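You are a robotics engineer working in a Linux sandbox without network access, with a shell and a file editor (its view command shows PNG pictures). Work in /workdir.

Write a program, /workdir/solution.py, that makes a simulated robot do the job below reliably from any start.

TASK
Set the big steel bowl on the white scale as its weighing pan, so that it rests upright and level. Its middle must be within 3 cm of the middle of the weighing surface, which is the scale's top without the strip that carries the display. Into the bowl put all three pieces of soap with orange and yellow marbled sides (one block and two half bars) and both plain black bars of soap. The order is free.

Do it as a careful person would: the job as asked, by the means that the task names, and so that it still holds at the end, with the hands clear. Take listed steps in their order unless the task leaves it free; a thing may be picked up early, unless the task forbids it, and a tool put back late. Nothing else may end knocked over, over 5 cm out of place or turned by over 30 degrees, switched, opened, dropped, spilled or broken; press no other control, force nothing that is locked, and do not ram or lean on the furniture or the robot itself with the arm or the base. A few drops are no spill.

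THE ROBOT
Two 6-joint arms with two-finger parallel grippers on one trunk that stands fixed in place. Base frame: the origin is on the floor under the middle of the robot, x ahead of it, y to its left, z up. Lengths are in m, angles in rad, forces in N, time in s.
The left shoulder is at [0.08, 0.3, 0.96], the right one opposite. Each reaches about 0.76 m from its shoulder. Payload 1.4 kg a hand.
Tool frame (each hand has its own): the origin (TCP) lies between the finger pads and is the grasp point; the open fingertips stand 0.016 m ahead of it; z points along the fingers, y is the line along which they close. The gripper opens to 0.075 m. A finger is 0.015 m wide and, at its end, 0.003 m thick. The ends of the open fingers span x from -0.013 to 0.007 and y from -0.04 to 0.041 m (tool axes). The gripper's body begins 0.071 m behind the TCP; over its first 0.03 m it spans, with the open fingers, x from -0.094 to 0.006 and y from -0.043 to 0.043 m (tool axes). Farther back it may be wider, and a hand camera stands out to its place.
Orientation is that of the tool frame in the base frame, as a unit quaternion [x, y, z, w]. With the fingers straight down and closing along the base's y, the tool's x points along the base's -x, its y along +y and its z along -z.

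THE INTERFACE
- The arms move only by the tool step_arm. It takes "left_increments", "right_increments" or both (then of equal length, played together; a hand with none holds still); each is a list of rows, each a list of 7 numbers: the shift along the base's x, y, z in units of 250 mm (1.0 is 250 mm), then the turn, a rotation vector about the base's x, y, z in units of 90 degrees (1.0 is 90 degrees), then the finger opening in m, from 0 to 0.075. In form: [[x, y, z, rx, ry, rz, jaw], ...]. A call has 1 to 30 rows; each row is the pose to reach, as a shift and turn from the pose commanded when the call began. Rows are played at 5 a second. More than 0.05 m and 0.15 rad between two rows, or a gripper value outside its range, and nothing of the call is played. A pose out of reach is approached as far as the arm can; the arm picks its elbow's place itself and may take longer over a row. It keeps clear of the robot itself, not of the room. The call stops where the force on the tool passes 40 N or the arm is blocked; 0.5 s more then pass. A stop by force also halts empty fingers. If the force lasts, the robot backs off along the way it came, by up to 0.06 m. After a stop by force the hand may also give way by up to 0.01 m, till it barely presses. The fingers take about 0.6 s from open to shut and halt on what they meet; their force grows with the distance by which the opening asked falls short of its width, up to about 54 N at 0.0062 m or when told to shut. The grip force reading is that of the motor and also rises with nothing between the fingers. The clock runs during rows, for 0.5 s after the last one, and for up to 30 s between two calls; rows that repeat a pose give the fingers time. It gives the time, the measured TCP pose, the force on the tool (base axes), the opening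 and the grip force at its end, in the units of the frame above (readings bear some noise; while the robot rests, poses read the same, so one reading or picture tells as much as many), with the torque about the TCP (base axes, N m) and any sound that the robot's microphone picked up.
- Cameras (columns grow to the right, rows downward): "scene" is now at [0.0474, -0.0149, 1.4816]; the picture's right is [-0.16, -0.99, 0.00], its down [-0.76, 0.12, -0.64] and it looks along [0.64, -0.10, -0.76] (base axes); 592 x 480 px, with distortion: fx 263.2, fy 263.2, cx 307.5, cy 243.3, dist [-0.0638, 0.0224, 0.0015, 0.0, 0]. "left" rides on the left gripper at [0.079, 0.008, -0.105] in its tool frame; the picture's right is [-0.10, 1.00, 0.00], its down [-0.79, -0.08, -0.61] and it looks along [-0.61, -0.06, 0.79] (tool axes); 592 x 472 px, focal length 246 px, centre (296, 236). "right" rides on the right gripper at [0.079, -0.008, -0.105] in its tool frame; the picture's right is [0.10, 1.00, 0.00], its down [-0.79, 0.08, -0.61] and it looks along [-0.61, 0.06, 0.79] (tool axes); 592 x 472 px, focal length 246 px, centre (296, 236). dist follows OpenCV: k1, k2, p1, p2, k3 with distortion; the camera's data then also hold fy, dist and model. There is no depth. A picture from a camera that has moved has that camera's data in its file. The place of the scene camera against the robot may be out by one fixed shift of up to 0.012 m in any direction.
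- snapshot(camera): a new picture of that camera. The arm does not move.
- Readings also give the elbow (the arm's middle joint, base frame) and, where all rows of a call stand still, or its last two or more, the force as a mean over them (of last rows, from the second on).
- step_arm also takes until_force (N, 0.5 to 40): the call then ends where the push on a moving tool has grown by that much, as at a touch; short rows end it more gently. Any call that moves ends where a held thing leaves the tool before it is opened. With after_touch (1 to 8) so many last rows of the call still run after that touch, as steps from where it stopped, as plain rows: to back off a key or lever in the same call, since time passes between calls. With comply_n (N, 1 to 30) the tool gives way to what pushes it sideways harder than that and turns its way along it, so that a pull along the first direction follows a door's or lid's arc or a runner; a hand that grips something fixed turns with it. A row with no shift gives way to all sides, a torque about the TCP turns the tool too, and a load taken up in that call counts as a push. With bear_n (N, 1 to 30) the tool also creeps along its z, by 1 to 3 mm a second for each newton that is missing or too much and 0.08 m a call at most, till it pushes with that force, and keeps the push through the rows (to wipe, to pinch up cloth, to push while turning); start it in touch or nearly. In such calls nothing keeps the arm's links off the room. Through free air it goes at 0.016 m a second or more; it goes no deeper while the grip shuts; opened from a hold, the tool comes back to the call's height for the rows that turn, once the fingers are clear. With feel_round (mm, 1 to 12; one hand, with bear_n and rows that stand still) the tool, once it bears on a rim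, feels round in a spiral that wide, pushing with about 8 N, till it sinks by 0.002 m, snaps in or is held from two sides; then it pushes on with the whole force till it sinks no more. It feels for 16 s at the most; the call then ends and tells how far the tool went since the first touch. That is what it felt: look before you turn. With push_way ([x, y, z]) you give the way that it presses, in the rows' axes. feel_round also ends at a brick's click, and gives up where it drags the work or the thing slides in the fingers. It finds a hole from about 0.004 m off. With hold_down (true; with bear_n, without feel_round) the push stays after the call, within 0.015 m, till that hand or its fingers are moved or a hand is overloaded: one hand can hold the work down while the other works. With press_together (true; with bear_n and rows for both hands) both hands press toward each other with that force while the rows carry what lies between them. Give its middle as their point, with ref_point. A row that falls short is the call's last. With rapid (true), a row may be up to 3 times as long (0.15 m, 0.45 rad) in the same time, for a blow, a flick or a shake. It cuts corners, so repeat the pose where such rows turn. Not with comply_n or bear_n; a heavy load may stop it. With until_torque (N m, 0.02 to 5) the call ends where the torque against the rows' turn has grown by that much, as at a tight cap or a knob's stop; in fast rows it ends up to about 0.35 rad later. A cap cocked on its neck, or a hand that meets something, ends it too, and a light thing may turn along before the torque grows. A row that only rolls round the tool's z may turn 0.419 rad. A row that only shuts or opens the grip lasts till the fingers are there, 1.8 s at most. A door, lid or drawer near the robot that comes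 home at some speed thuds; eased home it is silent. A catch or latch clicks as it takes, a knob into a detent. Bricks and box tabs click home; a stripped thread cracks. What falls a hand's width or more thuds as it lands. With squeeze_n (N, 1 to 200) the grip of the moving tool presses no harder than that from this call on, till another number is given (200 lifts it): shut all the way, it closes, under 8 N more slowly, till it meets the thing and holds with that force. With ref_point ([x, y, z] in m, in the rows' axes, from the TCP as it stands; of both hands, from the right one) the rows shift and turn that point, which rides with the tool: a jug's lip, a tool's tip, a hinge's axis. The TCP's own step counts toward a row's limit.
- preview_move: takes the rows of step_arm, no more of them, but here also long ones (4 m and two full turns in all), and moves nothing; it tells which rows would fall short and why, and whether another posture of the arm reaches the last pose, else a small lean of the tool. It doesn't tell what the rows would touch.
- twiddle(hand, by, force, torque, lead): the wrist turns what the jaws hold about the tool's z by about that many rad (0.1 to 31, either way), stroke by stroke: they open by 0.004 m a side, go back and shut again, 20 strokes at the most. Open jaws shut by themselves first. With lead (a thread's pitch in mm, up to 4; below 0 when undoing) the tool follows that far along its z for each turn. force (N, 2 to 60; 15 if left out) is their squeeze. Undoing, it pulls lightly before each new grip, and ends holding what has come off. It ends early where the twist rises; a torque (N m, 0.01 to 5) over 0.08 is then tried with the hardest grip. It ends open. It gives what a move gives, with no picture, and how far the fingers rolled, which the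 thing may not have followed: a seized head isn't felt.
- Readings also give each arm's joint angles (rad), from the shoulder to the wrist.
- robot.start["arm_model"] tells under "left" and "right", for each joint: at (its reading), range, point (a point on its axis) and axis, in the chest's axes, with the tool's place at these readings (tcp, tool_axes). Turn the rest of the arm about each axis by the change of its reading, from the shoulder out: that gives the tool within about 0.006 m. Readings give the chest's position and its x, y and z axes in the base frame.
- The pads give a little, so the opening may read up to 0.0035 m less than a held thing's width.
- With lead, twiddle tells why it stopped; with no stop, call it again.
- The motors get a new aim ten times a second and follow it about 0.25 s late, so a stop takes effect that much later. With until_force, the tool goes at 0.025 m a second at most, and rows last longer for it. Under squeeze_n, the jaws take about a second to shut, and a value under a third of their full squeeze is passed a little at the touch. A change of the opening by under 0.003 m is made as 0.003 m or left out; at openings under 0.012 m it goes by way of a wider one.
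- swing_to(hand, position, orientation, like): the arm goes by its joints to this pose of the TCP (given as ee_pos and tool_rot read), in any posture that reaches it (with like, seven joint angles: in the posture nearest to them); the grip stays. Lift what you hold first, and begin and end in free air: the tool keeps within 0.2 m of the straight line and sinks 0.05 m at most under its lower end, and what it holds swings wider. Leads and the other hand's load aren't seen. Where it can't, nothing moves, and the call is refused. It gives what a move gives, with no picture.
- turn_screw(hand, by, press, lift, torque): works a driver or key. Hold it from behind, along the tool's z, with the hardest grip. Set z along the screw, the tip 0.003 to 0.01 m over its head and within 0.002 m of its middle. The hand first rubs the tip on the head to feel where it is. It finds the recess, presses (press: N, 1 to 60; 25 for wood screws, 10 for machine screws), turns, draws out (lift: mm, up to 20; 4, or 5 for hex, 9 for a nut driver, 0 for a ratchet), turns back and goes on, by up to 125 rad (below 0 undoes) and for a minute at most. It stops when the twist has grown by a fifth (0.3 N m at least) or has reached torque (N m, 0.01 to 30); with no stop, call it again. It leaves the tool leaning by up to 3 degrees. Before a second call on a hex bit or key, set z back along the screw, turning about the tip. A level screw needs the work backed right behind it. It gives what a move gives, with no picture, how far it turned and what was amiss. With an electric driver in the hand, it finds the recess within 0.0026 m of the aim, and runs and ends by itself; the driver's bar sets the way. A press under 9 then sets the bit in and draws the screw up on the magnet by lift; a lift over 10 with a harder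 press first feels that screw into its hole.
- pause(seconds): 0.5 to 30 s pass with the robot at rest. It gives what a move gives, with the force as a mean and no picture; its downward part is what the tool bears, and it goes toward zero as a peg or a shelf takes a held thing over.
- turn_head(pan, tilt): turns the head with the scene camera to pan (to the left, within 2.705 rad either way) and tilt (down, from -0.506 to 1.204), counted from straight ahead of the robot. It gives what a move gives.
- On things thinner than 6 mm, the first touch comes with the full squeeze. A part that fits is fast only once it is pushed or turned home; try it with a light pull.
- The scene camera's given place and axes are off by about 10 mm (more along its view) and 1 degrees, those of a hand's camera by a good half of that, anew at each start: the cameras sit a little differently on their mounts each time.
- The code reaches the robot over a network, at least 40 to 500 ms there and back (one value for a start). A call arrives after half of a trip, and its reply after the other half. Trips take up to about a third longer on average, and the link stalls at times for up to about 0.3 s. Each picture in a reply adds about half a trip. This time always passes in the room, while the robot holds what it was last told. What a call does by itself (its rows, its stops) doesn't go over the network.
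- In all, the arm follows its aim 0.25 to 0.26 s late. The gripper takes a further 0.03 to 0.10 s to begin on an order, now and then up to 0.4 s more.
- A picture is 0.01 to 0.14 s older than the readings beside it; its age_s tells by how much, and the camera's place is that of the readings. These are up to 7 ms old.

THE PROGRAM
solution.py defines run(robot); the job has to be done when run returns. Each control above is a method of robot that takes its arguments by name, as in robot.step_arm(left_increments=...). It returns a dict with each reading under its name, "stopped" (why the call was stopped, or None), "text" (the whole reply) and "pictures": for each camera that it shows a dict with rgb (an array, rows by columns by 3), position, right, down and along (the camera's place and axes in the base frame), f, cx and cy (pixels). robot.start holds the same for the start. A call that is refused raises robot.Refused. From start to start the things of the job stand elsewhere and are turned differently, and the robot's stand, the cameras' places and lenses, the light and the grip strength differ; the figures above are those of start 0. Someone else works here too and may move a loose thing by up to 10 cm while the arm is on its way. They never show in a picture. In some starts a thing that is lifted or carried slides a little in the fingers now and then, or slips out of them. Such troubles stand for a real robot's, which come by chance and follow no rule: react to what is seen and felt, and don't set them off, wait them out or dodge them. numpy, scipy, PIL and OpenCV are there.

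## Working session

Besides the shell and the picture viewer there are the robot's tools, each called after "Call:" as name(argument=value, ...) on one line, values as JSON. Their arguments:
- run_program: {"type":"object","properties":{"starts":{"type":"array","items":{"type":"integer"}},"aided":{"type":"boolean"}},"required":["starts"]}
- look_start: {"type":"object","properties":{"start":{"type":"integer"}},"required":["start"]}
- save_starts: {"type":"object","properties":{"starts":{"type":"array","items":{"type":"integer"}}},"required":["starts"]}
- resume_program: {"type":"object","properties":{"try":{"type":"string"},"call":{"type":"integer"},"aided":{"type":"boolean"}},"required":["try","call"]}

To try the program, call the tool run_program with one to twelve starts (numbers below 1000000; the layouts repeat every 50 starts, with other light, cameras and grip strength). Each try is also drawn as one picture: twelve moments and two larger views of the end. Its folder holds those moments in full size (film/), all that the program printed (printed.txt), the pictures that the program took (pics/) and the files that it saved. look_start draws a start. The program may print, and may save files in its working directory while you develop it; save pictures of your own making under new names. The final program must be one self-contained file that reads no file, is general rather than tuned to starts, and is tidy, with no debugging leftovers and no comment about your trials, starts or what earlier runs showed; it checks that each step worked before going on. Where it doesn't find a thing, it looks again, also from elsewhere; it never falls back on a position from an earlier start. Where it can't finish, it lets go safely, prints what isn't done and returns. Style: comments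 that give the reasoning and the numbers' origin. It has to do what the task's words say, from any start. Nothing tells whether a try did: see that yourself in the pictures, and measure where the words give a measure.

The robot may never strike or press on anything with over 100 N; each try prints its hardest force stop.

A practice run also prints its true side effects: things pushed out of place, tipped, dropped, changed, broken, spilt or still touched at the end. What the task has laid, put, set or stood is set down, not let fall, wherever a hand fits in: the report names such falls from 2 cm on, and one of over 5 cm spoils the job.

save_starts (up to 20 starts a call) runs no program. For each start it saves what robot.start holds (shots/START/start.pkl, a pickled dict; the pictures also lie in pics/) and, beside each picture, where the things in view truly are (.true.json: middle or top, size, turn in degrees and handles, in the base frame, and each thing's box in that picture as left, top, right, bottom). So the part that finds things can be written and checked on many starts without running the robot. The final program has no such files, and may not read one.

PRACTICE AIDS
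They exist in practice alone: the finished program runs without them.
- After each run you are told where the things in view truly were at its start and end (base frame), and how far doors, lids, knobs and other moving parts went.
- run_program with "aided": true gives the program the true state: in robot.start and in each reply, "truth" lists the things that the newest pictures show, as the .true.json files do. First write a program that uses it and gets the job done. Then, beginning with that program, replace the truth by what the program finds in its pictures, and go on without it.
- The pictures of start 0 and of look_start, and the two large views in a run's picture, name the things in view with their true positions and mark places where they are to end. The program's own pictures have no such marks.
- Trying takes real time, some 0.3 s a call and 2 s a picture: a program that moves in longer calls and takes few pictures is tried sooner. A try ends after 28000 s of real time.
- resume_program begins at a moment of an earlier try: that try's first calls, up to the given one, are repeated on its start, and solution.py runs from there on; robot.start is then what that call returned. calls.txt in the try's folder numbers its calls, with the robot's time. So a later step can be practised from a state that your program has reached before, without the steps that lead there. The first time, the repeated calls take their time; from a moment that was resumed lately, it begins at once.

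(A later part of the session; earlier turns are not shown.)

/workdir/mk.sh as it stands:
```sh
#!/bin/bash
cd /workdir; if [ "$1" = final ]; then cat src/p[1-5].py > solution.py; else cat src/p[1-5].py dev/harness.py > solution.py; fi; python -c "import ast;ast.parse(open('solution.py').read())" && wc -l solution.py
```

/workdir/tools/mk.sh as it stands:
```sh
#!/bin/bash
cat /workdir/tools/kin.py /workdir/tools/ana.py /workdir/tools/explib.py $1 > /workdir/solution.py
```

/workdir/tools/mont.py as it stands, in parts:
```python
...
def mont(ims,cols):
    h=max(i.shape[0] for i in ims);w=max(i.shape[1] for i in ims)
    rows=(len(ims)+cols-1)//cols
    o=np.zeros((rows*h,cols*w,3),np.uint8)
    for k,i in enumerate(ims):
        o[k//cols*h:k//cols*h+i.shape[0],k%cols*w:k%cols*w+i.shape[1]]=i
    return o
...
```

Call:
run_program(starts=[40,41,42,43,44,45,46,47,48,49], aided=false)

```text
start 40: the program ran to its end; ended at 510 s after 273 calls; force stops 0; side effects: none; picture: runs/040_start40/film.png
truly, at the start (base frame, m): steel mixing bowl middle [0.57, -0.357, 0.922], turned -100.0 degrees; kitchen scale pan top [0.562, -0.08, 0.878], turned 90.0 degrees; marbled soap half bar middle [0.496, 0.21, 0.916], turned -90.0 degrees; marbled soap half bar middle [0.495, 0.209, 0.879], turned -90.0 degrees; marbled soap bar middle [0.476, 0.411, 0.904], turned -107.0 degrees; tar soap bar middle [0.54, 0.067, 0.9], turned -90.0 degrees; tar soap bar middle [0.536, 0.061, 0.873], turned -90.0 degrees; clay soap bar middle [0.558, 0.364, 0.893], turned -90.0 degrees; plain soap bar middle [0.577, 0.241, 0.873], turned -90.0 degrees; plain soap bar middle [0.577, 0.24, 0.9], turned -90.0 degrees; clay soap bar middle [0.58, 0.364, 0.893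], turned -90.0 degrees; plain soap bar middle [0.579, 0.223, 0.929], turned -90.0 degrees; rose soap bar middle [0.602, 0.365, 0.893], turned -90.0 degrees; rose soap bar middle [0.622, 0.364, 0.892], turned -90.0 degrees; sage soap bar middle [0.645, 0.26, 0.893], turned -90.0 degrees; rose soap bar middle [0.645, 0.364, 0.892], turned -90.0 degrees
truly, at the end (base frame, m): steel mixing bowl middle [0.556, -0.071, 0.94], turned -100.0 degrees; marbled soap half bar middle [0.572, -0.041, 0.909], turned 176.0 degrees; marbled soap half bar middle [0.538, -0.097, 0.909], turned 173.0 degrees; marbled soap bar middle [0.554, -0.071, 0.898], turned 66.0 degrees; tar soap bar middle [0.551, -0.08, 0.939], turned -33.0 degrees; tar soap bar middle [0.585, -0.024, 0.94], turned -28.0 degrees; clay soap bar middle [0.558, 0.364, 0.893], turned -90.0 degrees; clay soap bar middle [0.58, 0.364, 0.893], turned -90.0 degrees; rose soap bar middle [0.602, 0.365, 0.893], turned -90.0 degrees; rose soap bar middle [0.622, 0.364, 0.892], turned -90.0 degrees; plain soap bar middle [0.579, 0.223, 0.929], turned -90.0 degrees; plain soap bar middle [0.577, 0.24, 0.9], turned -90.0 degrees
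truly, parts that move: press lever turns from 0 (shut) to 90 (open) degrees: -0 at the start, -0 to -0 on the way, -0 at the end; press ram slides from 0 (shut) to 38 (open) mm: -0 at the start, -0 to -0 on the way, -0 at the end
The bowl stands on the scale with all five pieces of soap in it.

start 41: the program ran to its end; ended at 577 s after 334 calls; force stops 0; side effects: none; picture: runs/040_start41/film.png
truly, at the start (base frame, m): steel mixing bowl middle [0.594, -0.32, 0.922], turned -92.0 degrees; kitchen scale pan top [0.562, -0.08, 0.878], turned 90.0 degrees; marbled soap half bar middle [0.496, 0.21, 0.916], turned -90.0 degrees; marbled soap half bar middle [0.495, 0.209, 0.879], turned -90.0 degrees; marbled soap bar middle [0.482, 0.4, 0.904], turned -122.0 degrees; tar soap bar middle [0.54, 0.067, 0.9], turned -90.0 degrees; tar soap bar middle [0.536, 0.061, 0.873], turned -90.0 degrees; clay soap bar middle [0.558, 0.364, 0.893], turned -90.0 degrees; plain soap bar middle [0.577, 0.241, 0.873], turned -90.0 degrees; plain soap bar middle [0.577, 0.24, 0.9], turned -90.0 degrees; clay soap bar middle [0.58, 0.364, 0.893], turned -90.0 degrees; plain soap bar middle [0.579, 0.223, 0.929], turned -90.0 degrees; rose soap bar middle [0.602, 0.365, 0.893], turned -90.0 degrees; rose soap bar middle [0.622, 0.364, 0.892], turned -90.0 degrees; sage soap bar middle [0.645, 0.26, 0.893], turned -90.0 degrees; rose soap bar middle [0.645, 0.364, 0.892], turned -90.0 degrees
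truly, at the end (base frame, m): steel mixing bowl middle [0.566, -0.076, 0.94], turned -90.0 degrees; marbled soap half bar middle [0.554, -0.099, 0.903], turned 171.0 degrees; marbled soap half bar middle [0.605, -0.047, 0.92], turned 154.0 degrees; marbled soap bar middle [0.566, -0.067, 0.901], turned -118.0 degrees; tar soap bar middle [0.557, -0.075, 0.933], turned -47.0 degrees; tar soap bar middle [0.547, -0.041, 0.958], turned -53.0 degrees; clay soap bar middle [0.558, 0.364, 0.893], turned -90.0 degrees; clay soap bar middle [0.58, 0.364, 0.893], turned -90.0 degrees; rose soap bar middle [0.602, 0.365, 0.893], turned -90.0 degrees; rose soap bar middle [0.622, 0.364, 0.892], turned -90.0 degrees
truly, parts that move: press lever turns from 0 (shut) to 90 (open) degrees: -0 at the start, -0 to -0 on the way, -0 at the end; press ram slides from 0 (shut) to 38 (open) mm: -0 at the start, -0 to -0 on the way, -0 at the end; kitchen scale tare button slides from 0 (shut) to 2 (open) mm: -0 at the start, -0 to -0 on the way, -0 at the end
Looking again, because the load slipped out of the fingers.
Looking again, because the load slipped out of the fingers.
The bowl stands on the scale with all five pieces of soap in it.

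start 42: the program ran to its end; ended at 436 s after 278 calls; force stops 0; side effects: none; picture: runs/040_start42/film.png
truly, at the start (base frame, m): steel mixing bowl middle [0.555, -0.308, 0.922], turned 96.0 degrees; kitchen scale pan top [0.562, -0.03, 0.878], turned 90.0 degrees; marbled soap half bar middle [0.496, 0.26, 0.916], turned -90.0 degrees; marbled soap half bar middle [0.495, 0.259, 0.879], turned -90.0 degrees; marbled soap bar middle [0.482, 0.378, 0.904], turned 39.0 degrees; tar soap bar middle [0.54, 0.117, 0.9], turned -90.0 degrees; tar soap bar middle [0.536, 0.111, 0.873], turned -90.0 degrees; plain soap bar middle [0.577, 0.291, 0.873], turned -90.0 degrees; plain soap bar middle [0.577, 0.29, 0.9], turned -90.0 degrees; clay soap bar middle [0.558, 0.414, 0.893], turned -90.0 degrees; plain soap bar middle [0.579, 0.273, 0.929], turned -90.0 degrees; clay soap bar middle [0.58, 0.414, 0.893], turned -90.0 degrees; rose soap bar middle [0.602, 0.415, 0.893], turned -90.0 degrees; rose soap bar middle [0.622, 0.414, 0.892], turned -90.0 degrees; sage soap bar middle [0.645, 0.31, 0.893], turned -90.0 degrees; charcoal soap bar middle [0.629, 0.199, 0.893], turned -90.0 degrees
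truly, at the end (base frame, m): steel mixing bowl middle [0.56, -0.023, 0.94], turned 93.0 degrees; marbled soap half bar middle [0.582, 0.011, 0.914], turned 159.0 degrees; marbled soap half bar middle [0.546, -0.059, 0.912], turned 169.0 degrees; marbled soap bar middle [0.557, -0.021, 0.898], turned 59.0 degrees; tar soap bar middle [0.548, -0.014, 0.937], turned -38.0 degrees; tar soap bar middle [0.604, 0.019, 0.942], turned -46.0 degrees; clay soap bar middle [0.558, 0.414, 0.893], turned -90.0 degrees; clay soap bar middle [0.58, 0.414, 0.893], turned -90.0 degrees; rose soap bar middle [0.602, 0.415, 0.893], turned -90.0 degrees; rose soap bar middle [0.622, 0.414, 0.892], turned -90.0 degrees; plain soap bar middle [0.579, 0.275, 0.929], turned -90.0 degrees
truly, parts that move: press lever turns from 0 (shut) to 90 (open) degrees: -0 at the start, -0 to -0 on the way, -0 at the end; press ram slides from 0 (shut) to 38 (open) mm: -0 at the start, -0 to -0 on the way, -0 at the end; kitchen scale tare button slides from 0 (shut) to 2 (open) mm: -0 at the start, -0 to -0 on the way, -0 at the end
The bowl stands on the scale with all five pieces of soap in it.

start 43: the program ran to its end; ended at 471 s after 285 calls; force stops 0; side effects: none; picture: runs/040_start43/film.png
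truly, at the start (base frame, m): steel mixing bowl middle [0.574, -0.325, 0.922], turned 91.0 degrees; kitchen scale pan top [0.562, -0.03, 0.878], turned 90.0 degrees; marbled soap half bar middle [0.496, 0.26, 0.916], turned -90.0 degrees; marbled soap half bar middle [0.495, 0.259, 0.879], turned -90.0 degrees; marbled soap bar middle [0.484, 0.392, 0.904], turned -69.0 degrees; tar soap bar middle [0.54, 0.117, 0.9], turned -90.0 degrees; tar soap bar middle [0.536, 0.111, 0.873], turned -90.0 degrees; plain soap bar middle [0.577, 0.29, 0.9], turned -90.0 degrees; plain soap bar middle [0.577, 0.291, 0.873], turned -90.0 degrees; plain soap bar middle [0.579, 0.273, 0.929], turned -90.0 degrees; clay soap bar middle [0.558, 0.414, 0.893], turned -90.0 degrees; clay soap bar middle [0.58, 0.414, 0.893], turned -90.0 degrees; rose soap bar middle [0.602, 0.415, 0.893], turned -90.0 degrees; rose soap bar middle [0.622, 0.414, 0.892], turned -90.0 degrees; charcoal soap bar middle [0.629, 0.199, 0.893], turned -90.0 degrees; sage soap bar middle [0.645, 0.31, 0.893], turned -90.0 degrees
truly, at the end (base frame, m): steel mixing bowl middle [0.557, -0.022, 0.94], turned 92.0 degrees; marbled soap half bar middle [0.577, 0.003, 0.908], turned 167.0 degrees; marbled soap half bar middle [0.537, -0.047, 0.909], turned 165.0 degrees; marbled soap bar middle [0.551, -0.02, 0.898], turned 57.0 degrees; tar soap bar middle [0.55, -0.013, 0.942], turned -41.0 degrees; tar soap bar middle [0.562, 0.013, 0.965], turned -38.0 degrees; clay soap bar middle [0.558, 0.414, 0.893], turned -90.0 degrees; clay soap bar middle [0.58, 0.414, 0.893], turned -90.0 degrees; rose soap bar middle [0.602, 0.415, 0.893], turned -90.0 degrees; rose soap bar middle [0.622, 0.414, 0.892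], turned -90.0 degrees; plain soap bar middle [0.579, 0.274, 0.929], turned -90.0 degrees; plain soap bar middle [0.577, 0.291, 0.9], turned -90.0 degrees; plain soap bar middle [0.577, 0.292, 0.873], turned -90.0 degrees; rose soap bar middle [0.645, 0.414, 0.892], turned -90.0 degrees
truly, parts that move: press lever turns from 0 (shut) to 90 (open) degrees: -0 at the start, -0 to -0 on the way, -0 at the end; press ram slides from 0 (shut) to 38 (open) mm: -0 at the start, -0 to -0 on the way, -0 at the end; kitchen scale tare button slides from 0 (shut) to 2 (open) mm: -0 at the start, -0 to -0 on the way, -0 at the end
Looking again, because the bowl is not where it was seen.
The bowl stands on the scale with all five pieces of soap in it.

start 44: the program ran to its end; ended at 411 s after 266 calls; force stops 0; side effects: none; picture: runs/040_start44/film.png
truly, at the start (base frame, m): steel mixing bowl middle [0.52, -0.351, 0.922], turned 3.0 degrees; kitchen scale pan top [0.512, -0.08, 0.878], turned 90.0 degrees; marbled soap half bar middle [0.446, 0.21, 0.916], turned -90.0 degrees; marbled soap half bar middle [0.445, 0.209, 0.879], turned -90.0 degrees; marbled soap bar middle [0.436, 0.326, 0.904], turned -158.0 degrees; tar soap bar middle [0.49, 0.067, 0.9], turned -90.0 degrees; tar soap bar middle [0.486, 0.061, 0.873], turned -90.0 degrees; clay soap bar middle [0.508, 0.364, 0.893], turned -90.0 degrees; plain soap bar middle [0.527, 0.241, 0.873], turned -90.0 degrees; plain soap bar middle [0.527, 0.24, 0.9], turned -90.0 degrees; clay soap bar middle [0.53, 0.364, 0.893], turned -90.0 degrees; plain soap bar middle [0.529, 0.223, 0.929], turned -90.0 degrees; rose soap bar middle [0.552, 0.365, 0.893], turned -90.0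 degrees; rose soap bar middle [0.572, 0.364, 0.892], turned -90.0 degrees; sage soap bar middle [0.595, 0.26, 0.893], turned -90.0 degrees; rose soap bar middle [0.595, 0.364, 0.892], turned -90.0 degrees
truly, at the end (base frame, m): steel mixing bowl middle [0.513, -0.078, 0.94], turned 4.0 degrees; marbled soap half bar middle [0.487, -0.102, 0.908], turned 161.0 degrees; marbled soap half bar middle [0.528, -0.058, 0.904], turned 160.0 degrees; marbled soap bar middle [0.505, -0.075, 0.902], turned 50.0 degrees; tar soap bar middle [0.509, -0.066, 0.94], turned -53.0 degrees; tar soap bar middle [0.528, -0.065, 0.967], turned -46.0 degrees; clay soap bar middle [0.508, 0.364, 0.893], turned -90.0 degrees; clay soap bar middle [0.53, 0.364, 0.893], turned -90.0 degrees; rose soap bar middle [0.552, 0.365, 0.893], turned -90.0 degrees; rose soap bar middle [0.572, 0.364, 0.892], turned -90.0 degrees; rose soap bar middle [0.595, 0.364, 0.892], turned -90.0 degrees; plain soap bar middle [0.529, 0.223, 0.929], turned -90.0 degrees; plain soap bar middle [0.527, 0.24, 0.9], turned -90.0 degrees; plain soap bar middle [0.527, 0.241, 0.873], turned -90.0 degrees; rose soap bar middle [0.621, 0.365, 0.893], turned -90.0 degrees
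truly, parts that move: press lever turns from 0 (shut) to 90 (open) degrees: -0 at the start, -0 to -0 on the way, -0 at the end; press ram slides from 0 (shut) to 38 (open) mm: -0 at the start, -0 to -0 on the way, -0 at the end; kitchen scale tare button slides from 0 (shut) to 2 (open) mm: -0 at the start, -0 to -0 on the way, -0 at the end
The bowl stands on the scale with all five pieces of soap in it.

start 45: the program ran to its end; ended at 1223 s after 432 calls; force stops 0; side effects: none; picture: runs/040_start45/film.png
truly, at the start (base frame, m): steel mixing bowl middle [0.584, -0.42, 0.922], turned -6.0 degrees; kitchen scale pan top [0.562, -0.13, 0.878], turned 90.0 degrees; marbled soap half bar middle [0.496, 0.16, 0.916], turned -90.0 degrees; marbled soap half bar middle [0.495, 0.159, 0.879], turned -90.0 degrees; marbled soap bar middle [0.472, 0.275, 0.904], turned -167.0 degrees; tar soap bar middle [0.54, 0.017, 0.9], turned -90.0 degrees; tar soap bar middle [0.536, 0.011, 0.873], turned -90.0 degrees; clay soap bar middle [0.558, 0.314, 0.893], turned -90.0 degrees; clay soap bar middle [0.58, 0.314, 0.893], turned -90.0 degrees; plain soap bar middle [0.577, 0.191, 0.873], turned -90.0 degrees; plain soap bar middle [0.577, 0.19, 0.9], turned -90.0 degrees; rose soap bar middle [0.602, 0.315, 0.893], turned -90.0 degrees; plain soap bar middle [0.579, 0.173, 0.929], turned -90.0 degrees; rose soap bar middle [0.622, 0.314, 0.892], turned -90.0 degrees; rose soap bar middle [0.645, 0.314, 0.892], turned -90.0 degrees; sage soap bar middle [0.645, 0.21, 0.893], turned -90.0 degrees
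truly, at the end (base frame, m): steel mixing bowl middle [0.555, -0.125, 0.94], turned 6.0 degrees; marbled soap half bar middle [0.567, -0.134, 0.929], turned -176.0 degrees; marbled soap half bar middle [0.55, -0.176, 0.922], turned -167.0 degrees; marbled soap bar middle [0.552, -0.121, 0.901], turned -126.0 degrees; tar soap bar middle [0.544, -0.091, 0.941], turned -24.0 degrees; tar soap bar middle [0.538, -0.071, 0.961], turned -19.0 degrees; clay soap bar middle [0.558, 0.314, 0.893], turned -90.0 degrees; clay soap bar middle [0.58, 0.314, 0.893], turned -90.0 degrees; rose soap bar middle [0.602, 0.315, 0.893], turned -90.0 degrees
truly, parts that move: press lever turns from 0 (shut) to 90 (open) degrees: -0 at the start, -0 to -0 on the way, -0 at the end; press ram slides from 0 (shut) to 38 (open) mm: -0 at the start, -0 to -0 on the way, -0 at the end; kitchen scale tare button slides from 0 (shut) to 2 (open) mm: -0 at the start, -0 to -0 on the way, -0 at the end
Looking again, because the marbled half bar is not where it was seen.
Looking again, because the marbled half bar is not where it was seen.
Looking again, because the marbled half bar is not where it was seen.
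Looking again, because the marbled half bar is not where it was seen.
Looking again, because the marbled half bar is not where it was seen.
Looking again, because the marbled half bar is not where it was seen.
Looking again, because the marbled half bar is not where it was seen.
Looking again, because the marbled half bar is not where it was seen.
Looking again, because the marbled half bar is not where it was seen.
Looking again, because the marbled half bar is not where it was seen.
Looking again, because the marbled half bar is not where it was seen.
Looking again, because the marbled half bar is not where it was seen.
Not done: 1 x marbled half bar not known to be in the bowl.

start 46: the simulator could not run this start; take another

start 47: the program ran to its end; ended at 469 s after 248 calls; force stops 0; side effects: none; picture: runs/040_start47/film.png
truly, at the start (base frame, m): steel mixing bowl middle [0.529, -0.316, 0.922], turned 171.0 degrees; kitchen scale pan top [0.512, -0.08, 0.878], turned 90.0 degrees; marbled soap half bar middle [0.446, 0.21, 0.916], turned -90.0 degrees; marbled soap half bar middle [0.445, 0.209, 0.879], turned -90.0 degrees; marbled soap bar middle [0.445, 0.437, 0.904], turned -6.0 degrees; tar soap bar middle [0.49, 0.067, 0.9], turned -90.0 degrees; tar soap bar middle [0.486, 0.061, 0.873], turned -90.0 degrees; clay soap bar middle [0.508, 0.364, 0.893], turned -90.0 degrees; plain soap bar middle [0.527, 0.241, 0.873], turned -90.0 degrees; plain soap bar middle [0.527, 0.24, 0.9], turned -90.0 degrees; clay soap bar middle [0.53, 0.364, 0.893], turned -90.0 degrees; plain soap bar middle [0.529, 0.223, 0.929], turned -90.0 degrees; rose soap bar middle [0.552, 0.365, 0.893], turned -90.0 degrees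; rose soap bar middle [0.572, 0.364, 0.892], turned -90.0 degrees; sage soap bar middle [0.595, 0.26, 0.893], turned -90.0 degrees; rose soap bar middle [0.595, 0.364, 0.892], turned -90.0 degrees
truly, at the end (base frame, m): steel mixing bowl middle [0.508, -0.071, 0.94], turned 171.0 degrees; marbled soap half bar middle [0.491, -0.088, 0.9], turned 155.0 degrees; marbled soap half bar middle [0.529, -0.041, 0.912], turned 153.0 degrees; marbled soap bar middle [0.506, -0.063, 0.904], turned -134.0 degrees; tar soap bar middle [0.498, -0.067, 0.939], turned -45.0 degrees; tar soap bar middle [0.553, -0.036, 0.939], turned -52.0 degrees; clay soap bar middle [0.508, 0.364, 0.893], turned -90.0 degrees; clay soap bar middle [0.53, 0.364, 0.893], turned -90.0 degrees; rose soap bar middle [0.552, 0.365, 0.893], turned -90.0 degrees; rose soap bar middle [0.572, 0.364, 0.892], turned -90.0 degrees; rose soap bar middle [0.595, 0.364, 0.892], turned -90.0 degrees; plain soap bar middle [0.529, 0.226, 0.929], turned -90.0 degrees; plain soap bar middle [0.527, 0.241, 0.9], turned -90.0 degrees; plain soap bar middle [0.527, 0.242, 0.873], turned -90.0 degrees; rose soap bar middle [0.621, 0.365, 0.893], turned -90.0 degrees
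truly, parts that move: press lever turns from 0 (shut) to 90 (open) degrees: -0 at the start, -0 to -0 on the way, -0 at the end; press ram slides from 0 (shut) to 38 (open) mm: -0 at the start, -0 to -0 on the way, -0 at the end; kitchen scale tare button slides from 0 (shut) to 2 (open) mm: -0 at the start, -0 to -0 on the way, -0 at the end
The bowl stands on the scale with all five pieces of soap in it.

start 48: the program ran to its end; ended at 415 s after 256 calls; force stops 0; side effects: none; picture: runs/040_start48/film.png
truly, at the start (base frame, m): steel mixing bowl middle [0.54, -0.36, 0.922], turned -90.0 degrees; kitchen scale pan top [0.512, -0.13, 0.878], turned 90.0 degrees; marbled soap half bar middle [0.446, 0.16, 0.916], turned -90.0 degrees; marbled soap half bar middle [0.445, 0.159, 0.879], turned -90.0 degrees; marbled soap bar middle [0.434, 0.363, 0.904], turned -131.0 degrees; tar soap bar middle [0.49, 0.017, 0.9], turned -90.0 degrees; tar soap bar middle [0.486, 0.011, 0.873], turned -90.0 degrees; clay soap bar middle [0.508, 0.314, 0.893], turned -90.0 degrees; clay soap bar middle [0.53, 0.314, 0.893], turned -90.0 degrees; plain soap bar middle [0.527, 0.191, 0.873], turned -90.0 degrees; plain soap bar middle [0.527, 0.19, 0.9], turned -90.0 degrees; rose soap bar middle [0.552, 0.315, 0.893], turned -90.0 degrees; plain soap bar middle [0.529, 0.173, 0.929], turned -90.0 degrees; rose soap bar middle [0.572, 0.314, 0.892], turned -90.0 degrees; rose soap bar middle [0.595, 0.314, 0.892], turned -90.0 degrees; sage soap bar middle [0.595, 0.21, 0.893], turned -90.0 degrees
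truly, at the end (base frame, m): steel mixing bowl middle [0.508, -0.121, 0.94], turned -89.0 degrees; marbled soap half bar middle [0.488, -0.142, 0.904], turned 160.0 degrees; marbled soap half bar middle [0.539, -0.091, 0.916], turned 156.0 degrees; marbled soap bar middle [0.508, -0.113, 0.901], turned -129.0 degrees; tar soap bar middle [0.498, -0.124, 0.937], turned -46.0 degrees; tar soap bar middle [0.515, -0.091, 0.957], turned -41.0 degrees; clay soap bar middle [0.508, 0.314, 0.893], turned -90.0 degrees; clay soap bar middle [0.53, 0.314, 0.893], turned -90.0 degrees; rose soap bar middle [0.552, 0.315, 0.893], turned -90.0 degrees; rose soap bar middle [0.572, 0.314, 0.892], turned -90.0 degrees; rose soap bar middle [0.595, 0.314, 0.892], turned -90.0 degrees; desk fan vanes middle [0.689, 0.63, 1.125], turned to 0.0 degrees (shut 0.0, open 180.0)
truly, parts that move: press lever turns from 0 (shut) to 90 (open) degrees: -0 at the start, -0 to -0 on the way, -0 at the end; press ram slides from 0 (shut) to 38 (open) mm: -0 at the start, -0 to -0 on the way, -0 at the end; kitchen scale tare button slides from 0 (shut) to 2 (open) mm: -0 at the start, -0 to -0 on the way, -0 at the end; desk fan vanes turns from 0 (shut) to 180 (open) degrees: 0 at the start, 0 to 0 on the way, 0 at the end
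The bowl stands on the scale with all five pieces of soap in it.

start 49: the program ran to its end; ended at 443 s after 259 calls; force stops 0; side effects: none; picture: runs/040_start49/film.png
truly, at the start (base frame, m): steel mixing bowl middle [0.639, -0.46, 0.922], turned 174.0 degrees; kitchen scale pan top [0.612, -0.08, 0.878], turned 90.0 degrees; marbled soap half bar middle [0.546, 0.21, 0.916], turned -90.0 degrees; marbled soap half bar middle [0.545, 0.209, 0.879], turned -90.0 degrees; marbled soap bar middle [0.525, 0.3, 0.904], turned -92.0 degrees; tar soap bar middle [0.59, 0.067, 0.9], turned -90.0 degrees; tar soap bar middle [0.586, 0.061, 0.873], turned -90.0 degrees; clay soap bar middle [0.608, 0.364, 0.893], turned -90.0 degrees; plain soap bar middle [0.627, 0.241, 0.873], turned -90.0 degrees; plain soap bar middle [0.627, 0.24, 0.9], turned -90.0 degrees; clay soap bar middle [0.63, 0.364, 0.893], turned -90.0 degrees; plain soap bar middle [0.629, 0.223, 0.929], turned -90.0 degrees; rose soap bar middle [0.652, 0.365, 0.893], turned -90.0 degrees; rose soap bar middle [0.672, 0.364, 0.892], turned -90.0 degrees; sage soap bar middle [0.695, 0.26, 0.893], turned -90.0 degrees; rose soap bar middle [0.695, 0.364, 0.892], turned -90.0 degrees
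truly, at the end (base frame, m): steel mixing bowl middle [0.599, -0.072, 0.94], turned -158.0 degrees; marbled soap half bar middle [0.582, -0.116, 0.917], turned -162.0 degrees; marbled soap half bar middle [0.639, -0.046, 0.92], turned 148.0 degrees; marbled soap bar middle [0.604, -0.064, 0.898], turned 56.0 degrees; tar soap bar middle [0.578, -0.052, 0.935], turned -40.0 degrees; tar soap bar middle [0.585, -0.05, 0.964], turned -29.0 degrees; clay soap bar middle [0.608, 0.364, 0.893], turned -90.0 degrees
truly, parts that move: press ram slides from 0 (shut) to 38 (open) mm: -0 at the start, -0 to -0 on the way, -0 at the end; press lever turns from 0 (shut) to 90 (open) degrees: -0 at the start, -0 to -0 on the way, -0 at the end; kitchen scale tare button slides from 0 (shut) to 2 (open) mm: -0 at the start, -0 to -0 on the way, -0 at the end
The bowl stands on the scale with all five pieces of soap in it.
```

View /workdir/runs/040_start45/film.png

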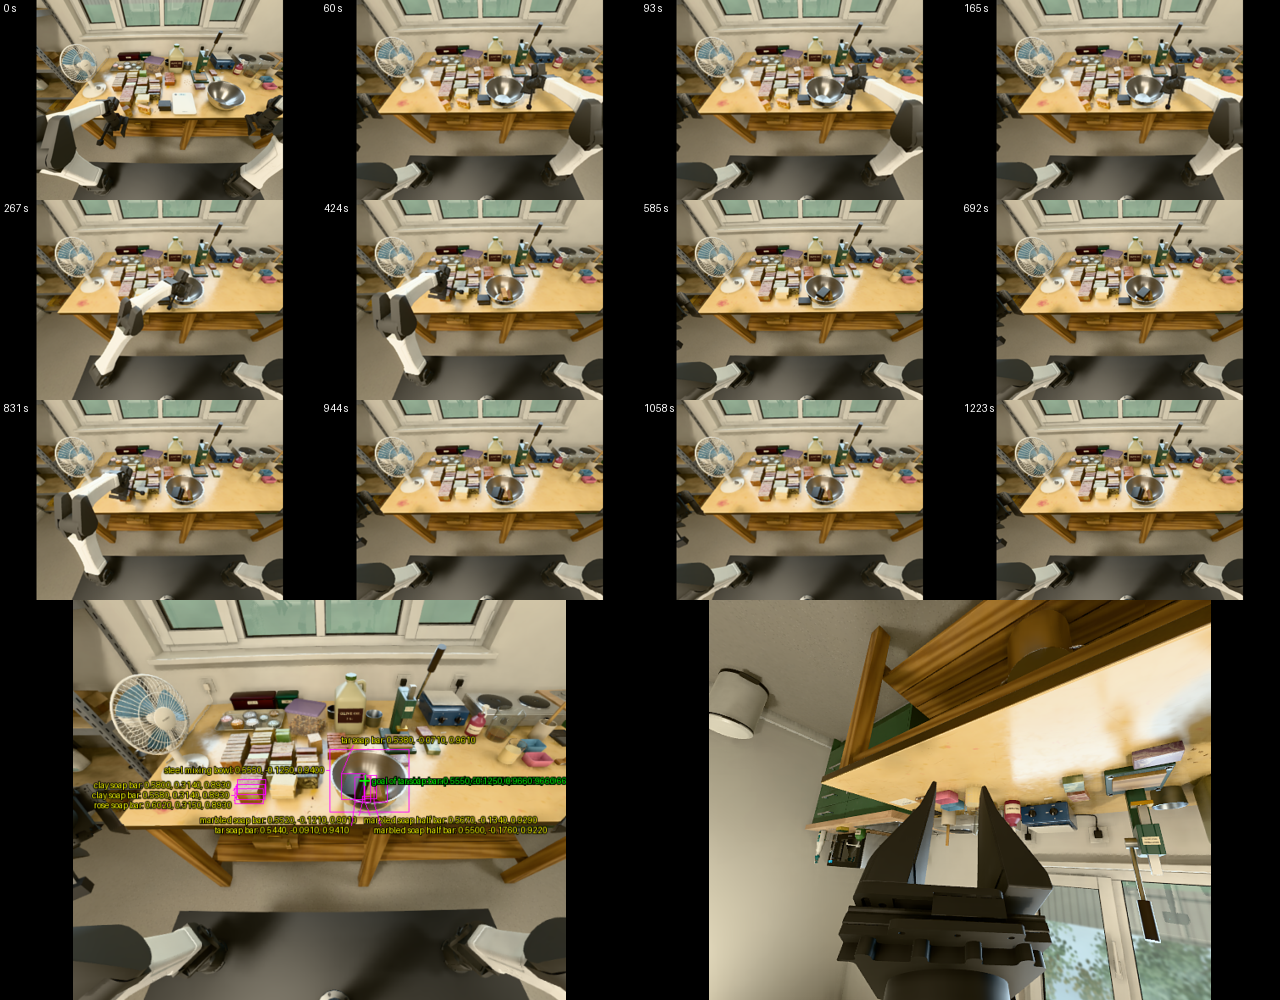

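```bash
cd /workdir; ls runs/040_start45/pics | grep png | tr '\n' ' '; echo; grep -n -E "snapshot|turn_head" runs/040_start45/calls.txt | awk '{printf "%s:%s:%s ", $1,$2,substr($4,1,4)}' | sed -E 's/[0-9]+:([0-9]+):/\1:/g' | cut -c1-2500
```

```text
000_left.png 000_right.png 000_scene.png 005_scene.png 011_right.png 038_scene.png 060_scene.png 079_scene.png 085_scene.png 091_right.png 096_right.png 125_scene.png 131_scene.png 135_left.png 139_left.png 141_left.png 143_left.png 153_left.png 177_scene.png 181_left.png 183_left.png 187_left.png 189_left.png 202_left.png 205_left.png 230_scene.png 234_left.png 236_left.png 239_left.png 243_scene.png 247_left.png 249_left.png 251_left.png 256_scene.png 260_left.png 262_left.png 264_left.png 266_left.png 269_left.png 281_left.png 283_left.png 306_scene.png 309_left.png 311_left.png 314_left.png 319_scene.png 322_left.png 324_left.png 327_left.png 331_scene.png 335_left.png 337_left.png 340_left.png 343_left.png 348_left.png 359_left.png 378_scene.png 381_left.png 383_left.png 386_left.png 390_scene.png 393_left.png 395_left.png 397_left.png 402_scene.png 405_left.png 407_left.png 409_left.png 414_scene.png 417_left.png 419_left.png 422_left.png 425_left.png 430_scene.png 433_left.png 435_left.png 437_left.png 442_scene.png 445_left.png 447_left.png 449_left.png 453_scene.png 456_left.png 458_left.png 460_left.png 464_scene.png 467_left.png 469_left.png 472_left.png 475_left.png 
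3:8.8:turn 4:8.9:snap 8:38.7:snap 29:65.3:turn 30:65.4:snap 48:82.3:turn 49:82.5:snap 65:97.7:turn 66:97.8:snap 70:108.6:turn 71:108.7:snap 76:141.0:snap 80:144.7:snap 105:170.9:turn 106:171.0:snap 110:181.8:turn 111:181.9:snap 114:214.1:snap 117:228.7:snap 119:230.4:snap 121:232.5:snap 130:250.2:snap 151:280.7:turn 152:280.8:snap 155:308.9:snap 157:317.3:snap 160:320.2:snap 162:322.4:snap 174:341.9:snap 177:344.8:snap 200:376.6:turn 201:376.7:snap 204:402.9:snap 206:408.5:snap 208:424.1:snap 211:433.3:turn 212:433.4:snap 215:457.4:snap 217:462.9:snap 219:477.5:snap 222:486.6:turn 223:486.8:snap 226:513.5:snap 228:519.0:snap 230:531.0:snap 232:533.2:snap 235:536.4:snap 246:554.2:snap 248:556.0:snap 269:585.1:turn 270:585.3:snap 273:608.8:snap 275:614.5:snap 277:627.2:snap 281:639.5:turn 282:639.6:snap 285:661.7:snap 287:667.4:snap 289:682.9:snap 292:692.1:turn 293:692.2:snap 297:720.2:snap 299:725.9:snap 301:737.4:snap 304:740.2:snap 309:744.7:snap 320:763.0:snap 337:787.4:turn 338:787.5:snap 341:809.5:snap 343:815.1:snap 345:831.1:snap 348:841.0:turn 349:841.1:snap 352:863.6:snap 354:869.2:snap 356:885.1:snap 359:894.3:turn 360:894.5:snap 363:915.5:snap 365:921.1:snap 367:936.0:snap 370:945.5:turn 371:945.6:snap 374:968.5:snap 376:974.2:snap 379:991.8:snap 382:994.7:snap 385:1004.2:turn 386:1004.4:snap 389:1027.6:snap 391:1033.4:snap 393:1049.8:snap 396:1059.2:turn 397:1059.3:snap 400:1082.4:snap 402:1088.1:snap 404:1104.6:snap 407:1113.8:turn 408:1113.9:snap 411:1136.3:snap 413:1141.9:snap 415:1157.2:snap 418:1166.5:turn 419:1166.6:snap 422:1189.2:snap 424:1194.8:snap 427:1211.5:snap 430:1214.4:snap 
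```

```bash
cd /workdir; python - <<'E'
import cv2,numpy as np,sys
sys.path.insert(0,'tools');from mont import mont
d='runs/040_start45/pics/'
ims=[]
for n in ['177_scene','181_left','183_left','187_left','189_left','202_left','205_left','230_scene','234_left']:
    im=cv2.imread(d+n+'.png')
    if 'scene' in n: im=cv2.resize(im[150:310,190:390],(592,472),interpolation=cv2.INTER_CUBIC)
    cv2.putText(im,n,(3,20),0,.7,(0,255,255),2);ims.append(cv2.resize(im,(493,393)))
cv2.imwrite('view/a.png',mont(ims,3))
E
```

```text
(no output)
```

View /workdir/view/a.png

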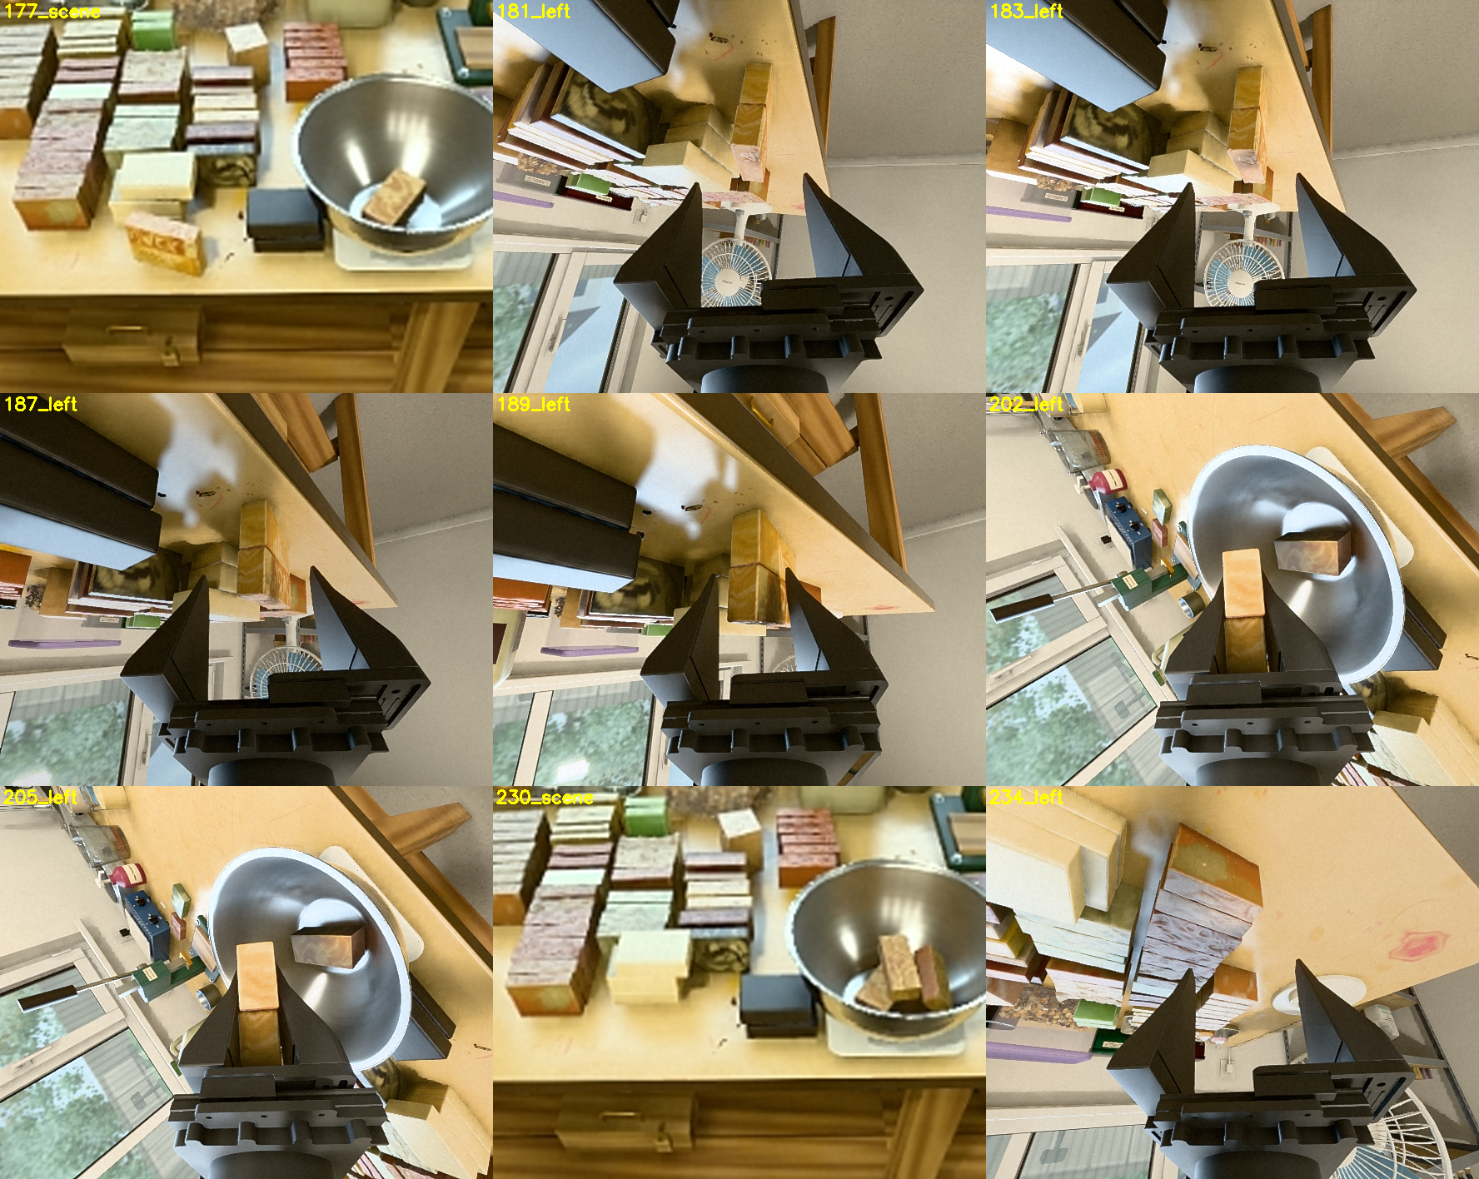

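```bash
cd /workdir; cat runs/040_start45/pics/230_scene.json | tr -d ' \n' | cut -c1-600; echo; cat runs/040_start45/pics/177_scene.json | tr -d ' \n' | cut -c1-600; echo; for n in 181 183 187 189; do cat runs/040_start45/pics/${n}_left.json | tr -d ' \n' | cut -c1-260; echo; done; ./mk.sh
```

```text
{"position":[0.0464,0.0001,1.4788],"right":[0.0017,-1.0,0.0],"down":[-0.7837,-0.0013,-0.6211],"along":[0.6211,0.0011,-0.7837],"f":251.7,"cx":307.5,"cy":243.3,"fy":251.8,"dist":[-0.0638,0.0224,0.0015,0.0,0],"model":"radial","age_s":0.013}

{"position":[0.0464,0.0001,1.4788],"right":[0.0017,-1.0,0.0],"down":[-0.7837,-0.0013,-0.6211],"along":[0.6211,0.0011,-0.7837],"f":251.7,"cx":307.5,"cy":243.3,"fy":251.8,"dist":[-0.0638,0.0224,0.0015,0.0,0],"model":"radial","age_s":0.02}

{"position":[0.4227,0.0041,1.0022],"right":[-0.908,0.3743,-0.1888],"down":[-0.09,0.2659,0.9598],"along":[0.4094,0.8884,-0.2077],"f":245.7,"cx":296.0,"cy":236.0,"age_s":0.043}

{"position":[0.4171,0.0043,0.9991],"right":[-0.8802,0.4571,-0.1285],"down":[-0.0194,0.2359,0.9715],"along":[0.4744,0.8576,-0.1988],"f":245.7,"cx":296.0,"cy":236.0,"age_s":0.028}

{"position":[0.4037,0.017,0.9616],"right":[-0.806,0.5898,-0.0507],"down":[0.0819,0.1961,0.9771],"along":[0.5862,0.7835,-0.2064],"f":245.7,"cx":296.0,"cy":236.0,"age_s":0.043}

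{"position":[0.4017,0.0388,0.9419],"right":[-0.7246,0.687,-0.0553],"down":[0.1058,0.1903,0.976],"along":[0.6811,0.7014,-0.2105],"f":245.7,"cx":296.0,"cy":236.0,"age_s":0.031}

1894 solution.py
```

Call:
run_program(starts=[45], aided=true)

```text
start 45: the program ran to its end; ended at 1063 s after 414 calls; force stops 0; side effects: none; picture: runs/041_start45/film.png
truly, at the start (base frame, m): steel mixing bowl middle [0.584, -0.42, 0.922], turned -6.0 degrees; kitchen scale pan top [0.562, -0.13, 0.878], turned 90.0 degrees; marbled soap half bar middle [0.496, 0.16, 0.916], turned -90.0 degrees; marbled soap half bar middle [0.495, 0.159, 0.879], turned -90.0 degrees; marbled soap bar middle [0.472, 0.275, 0.904], turned -167.0 degrees; tar soap bar middle [0.54, 0.017, 0.9], turned -90.0 degrees; tar soap bar middle [0.536, 0.011, 0.873], turned -90.0 degrees; clay soap bar middle [0.558, 0.314, 0.893], turned -90.0 degrees; clay soap bar middle [0.58, 0.314, 0.893], turned -90.0 degrees; plain soap bar middle [0.577, 0.191, 0.873], turned -90.0 degrees; plain soap bar middle [0.577, 0.19, 0.9], turned -90.0 degrees; rose soap bar middle [0.602, 0.315, 0.893], turned -90.0 degrees; plain soap bar middle [0.579, 0.173, 0.929], turned -90.0 degrees; rose soap bar middle [0.622, 0.314, 0.892], turned -90.0 degrees; rose soap bar middle [0.645, 0.314, 0.892], turned -90.0 degrees; sage soap bar middle [0.645, 0.21, 0.893], turned -90.0 degrees
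truly, at the end (base frame, m): steel mixing bowl middle [0.544, -0.126, 0.94], turned 4.0 degrees; marbled soap half bar middle [0.52, -0.112, 0.934], turned 158.0 degrees; marbled soap half bar middle [0.523, -0.152, 0.908], turned 150.0 degrees; tar soap bar middle [0.546, -0.075, 0.935], turned -13.0 degrees; tar soap bar middle [0.528, -0.167, 0.949], turned -76.0 degrees; clay soap bar middle [0.565, 0.326, 0.893], turned -93.0 degrees
truly, parts that move: press lever turns from 0 (shut) to 90 (open) degrees: -0 at the start, -0 to -0 on the way, -0 at the end; press ram slides from 0 (shut) to 38 (open) mm: -0 at the start, -0 to -0 on the way, -0 at the end; kitchen scale tare button slides from 0 (shut) to 2 (open) mm: -0 at the start, -0 to -0 on the way, -0 at the end; desk fan vanes turns from 0 (shut) to 180 (open) degrees: 0 at the start, 0 to 0 on the way, 0 at the end
Looking again, because the marbled half bar is not where it was seen.
Looking again, because the marbled half bar is not where it was seen.
Looking again, because something is in the hand's way.
Looking again, because the marbled half bar is not where it was seen.
Looking again, because the marbled half bar is not where it was seen.
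Looking again, because something is in the hand's way.
Looking again, because the fingers shut to 0 mm instead of 37 mm.
Looking again, because the marbled half bar is not where it was seen.
Looking again, because the marbled half bar is not where it was seen.
Looking again, because the fingers shut to 0 mm instead of 37 mm.
Looking again, because the fingers shut to 0 mm instead of 22 mm.
Not done: 1 x marbled half bar not known to be in the bowl.
```

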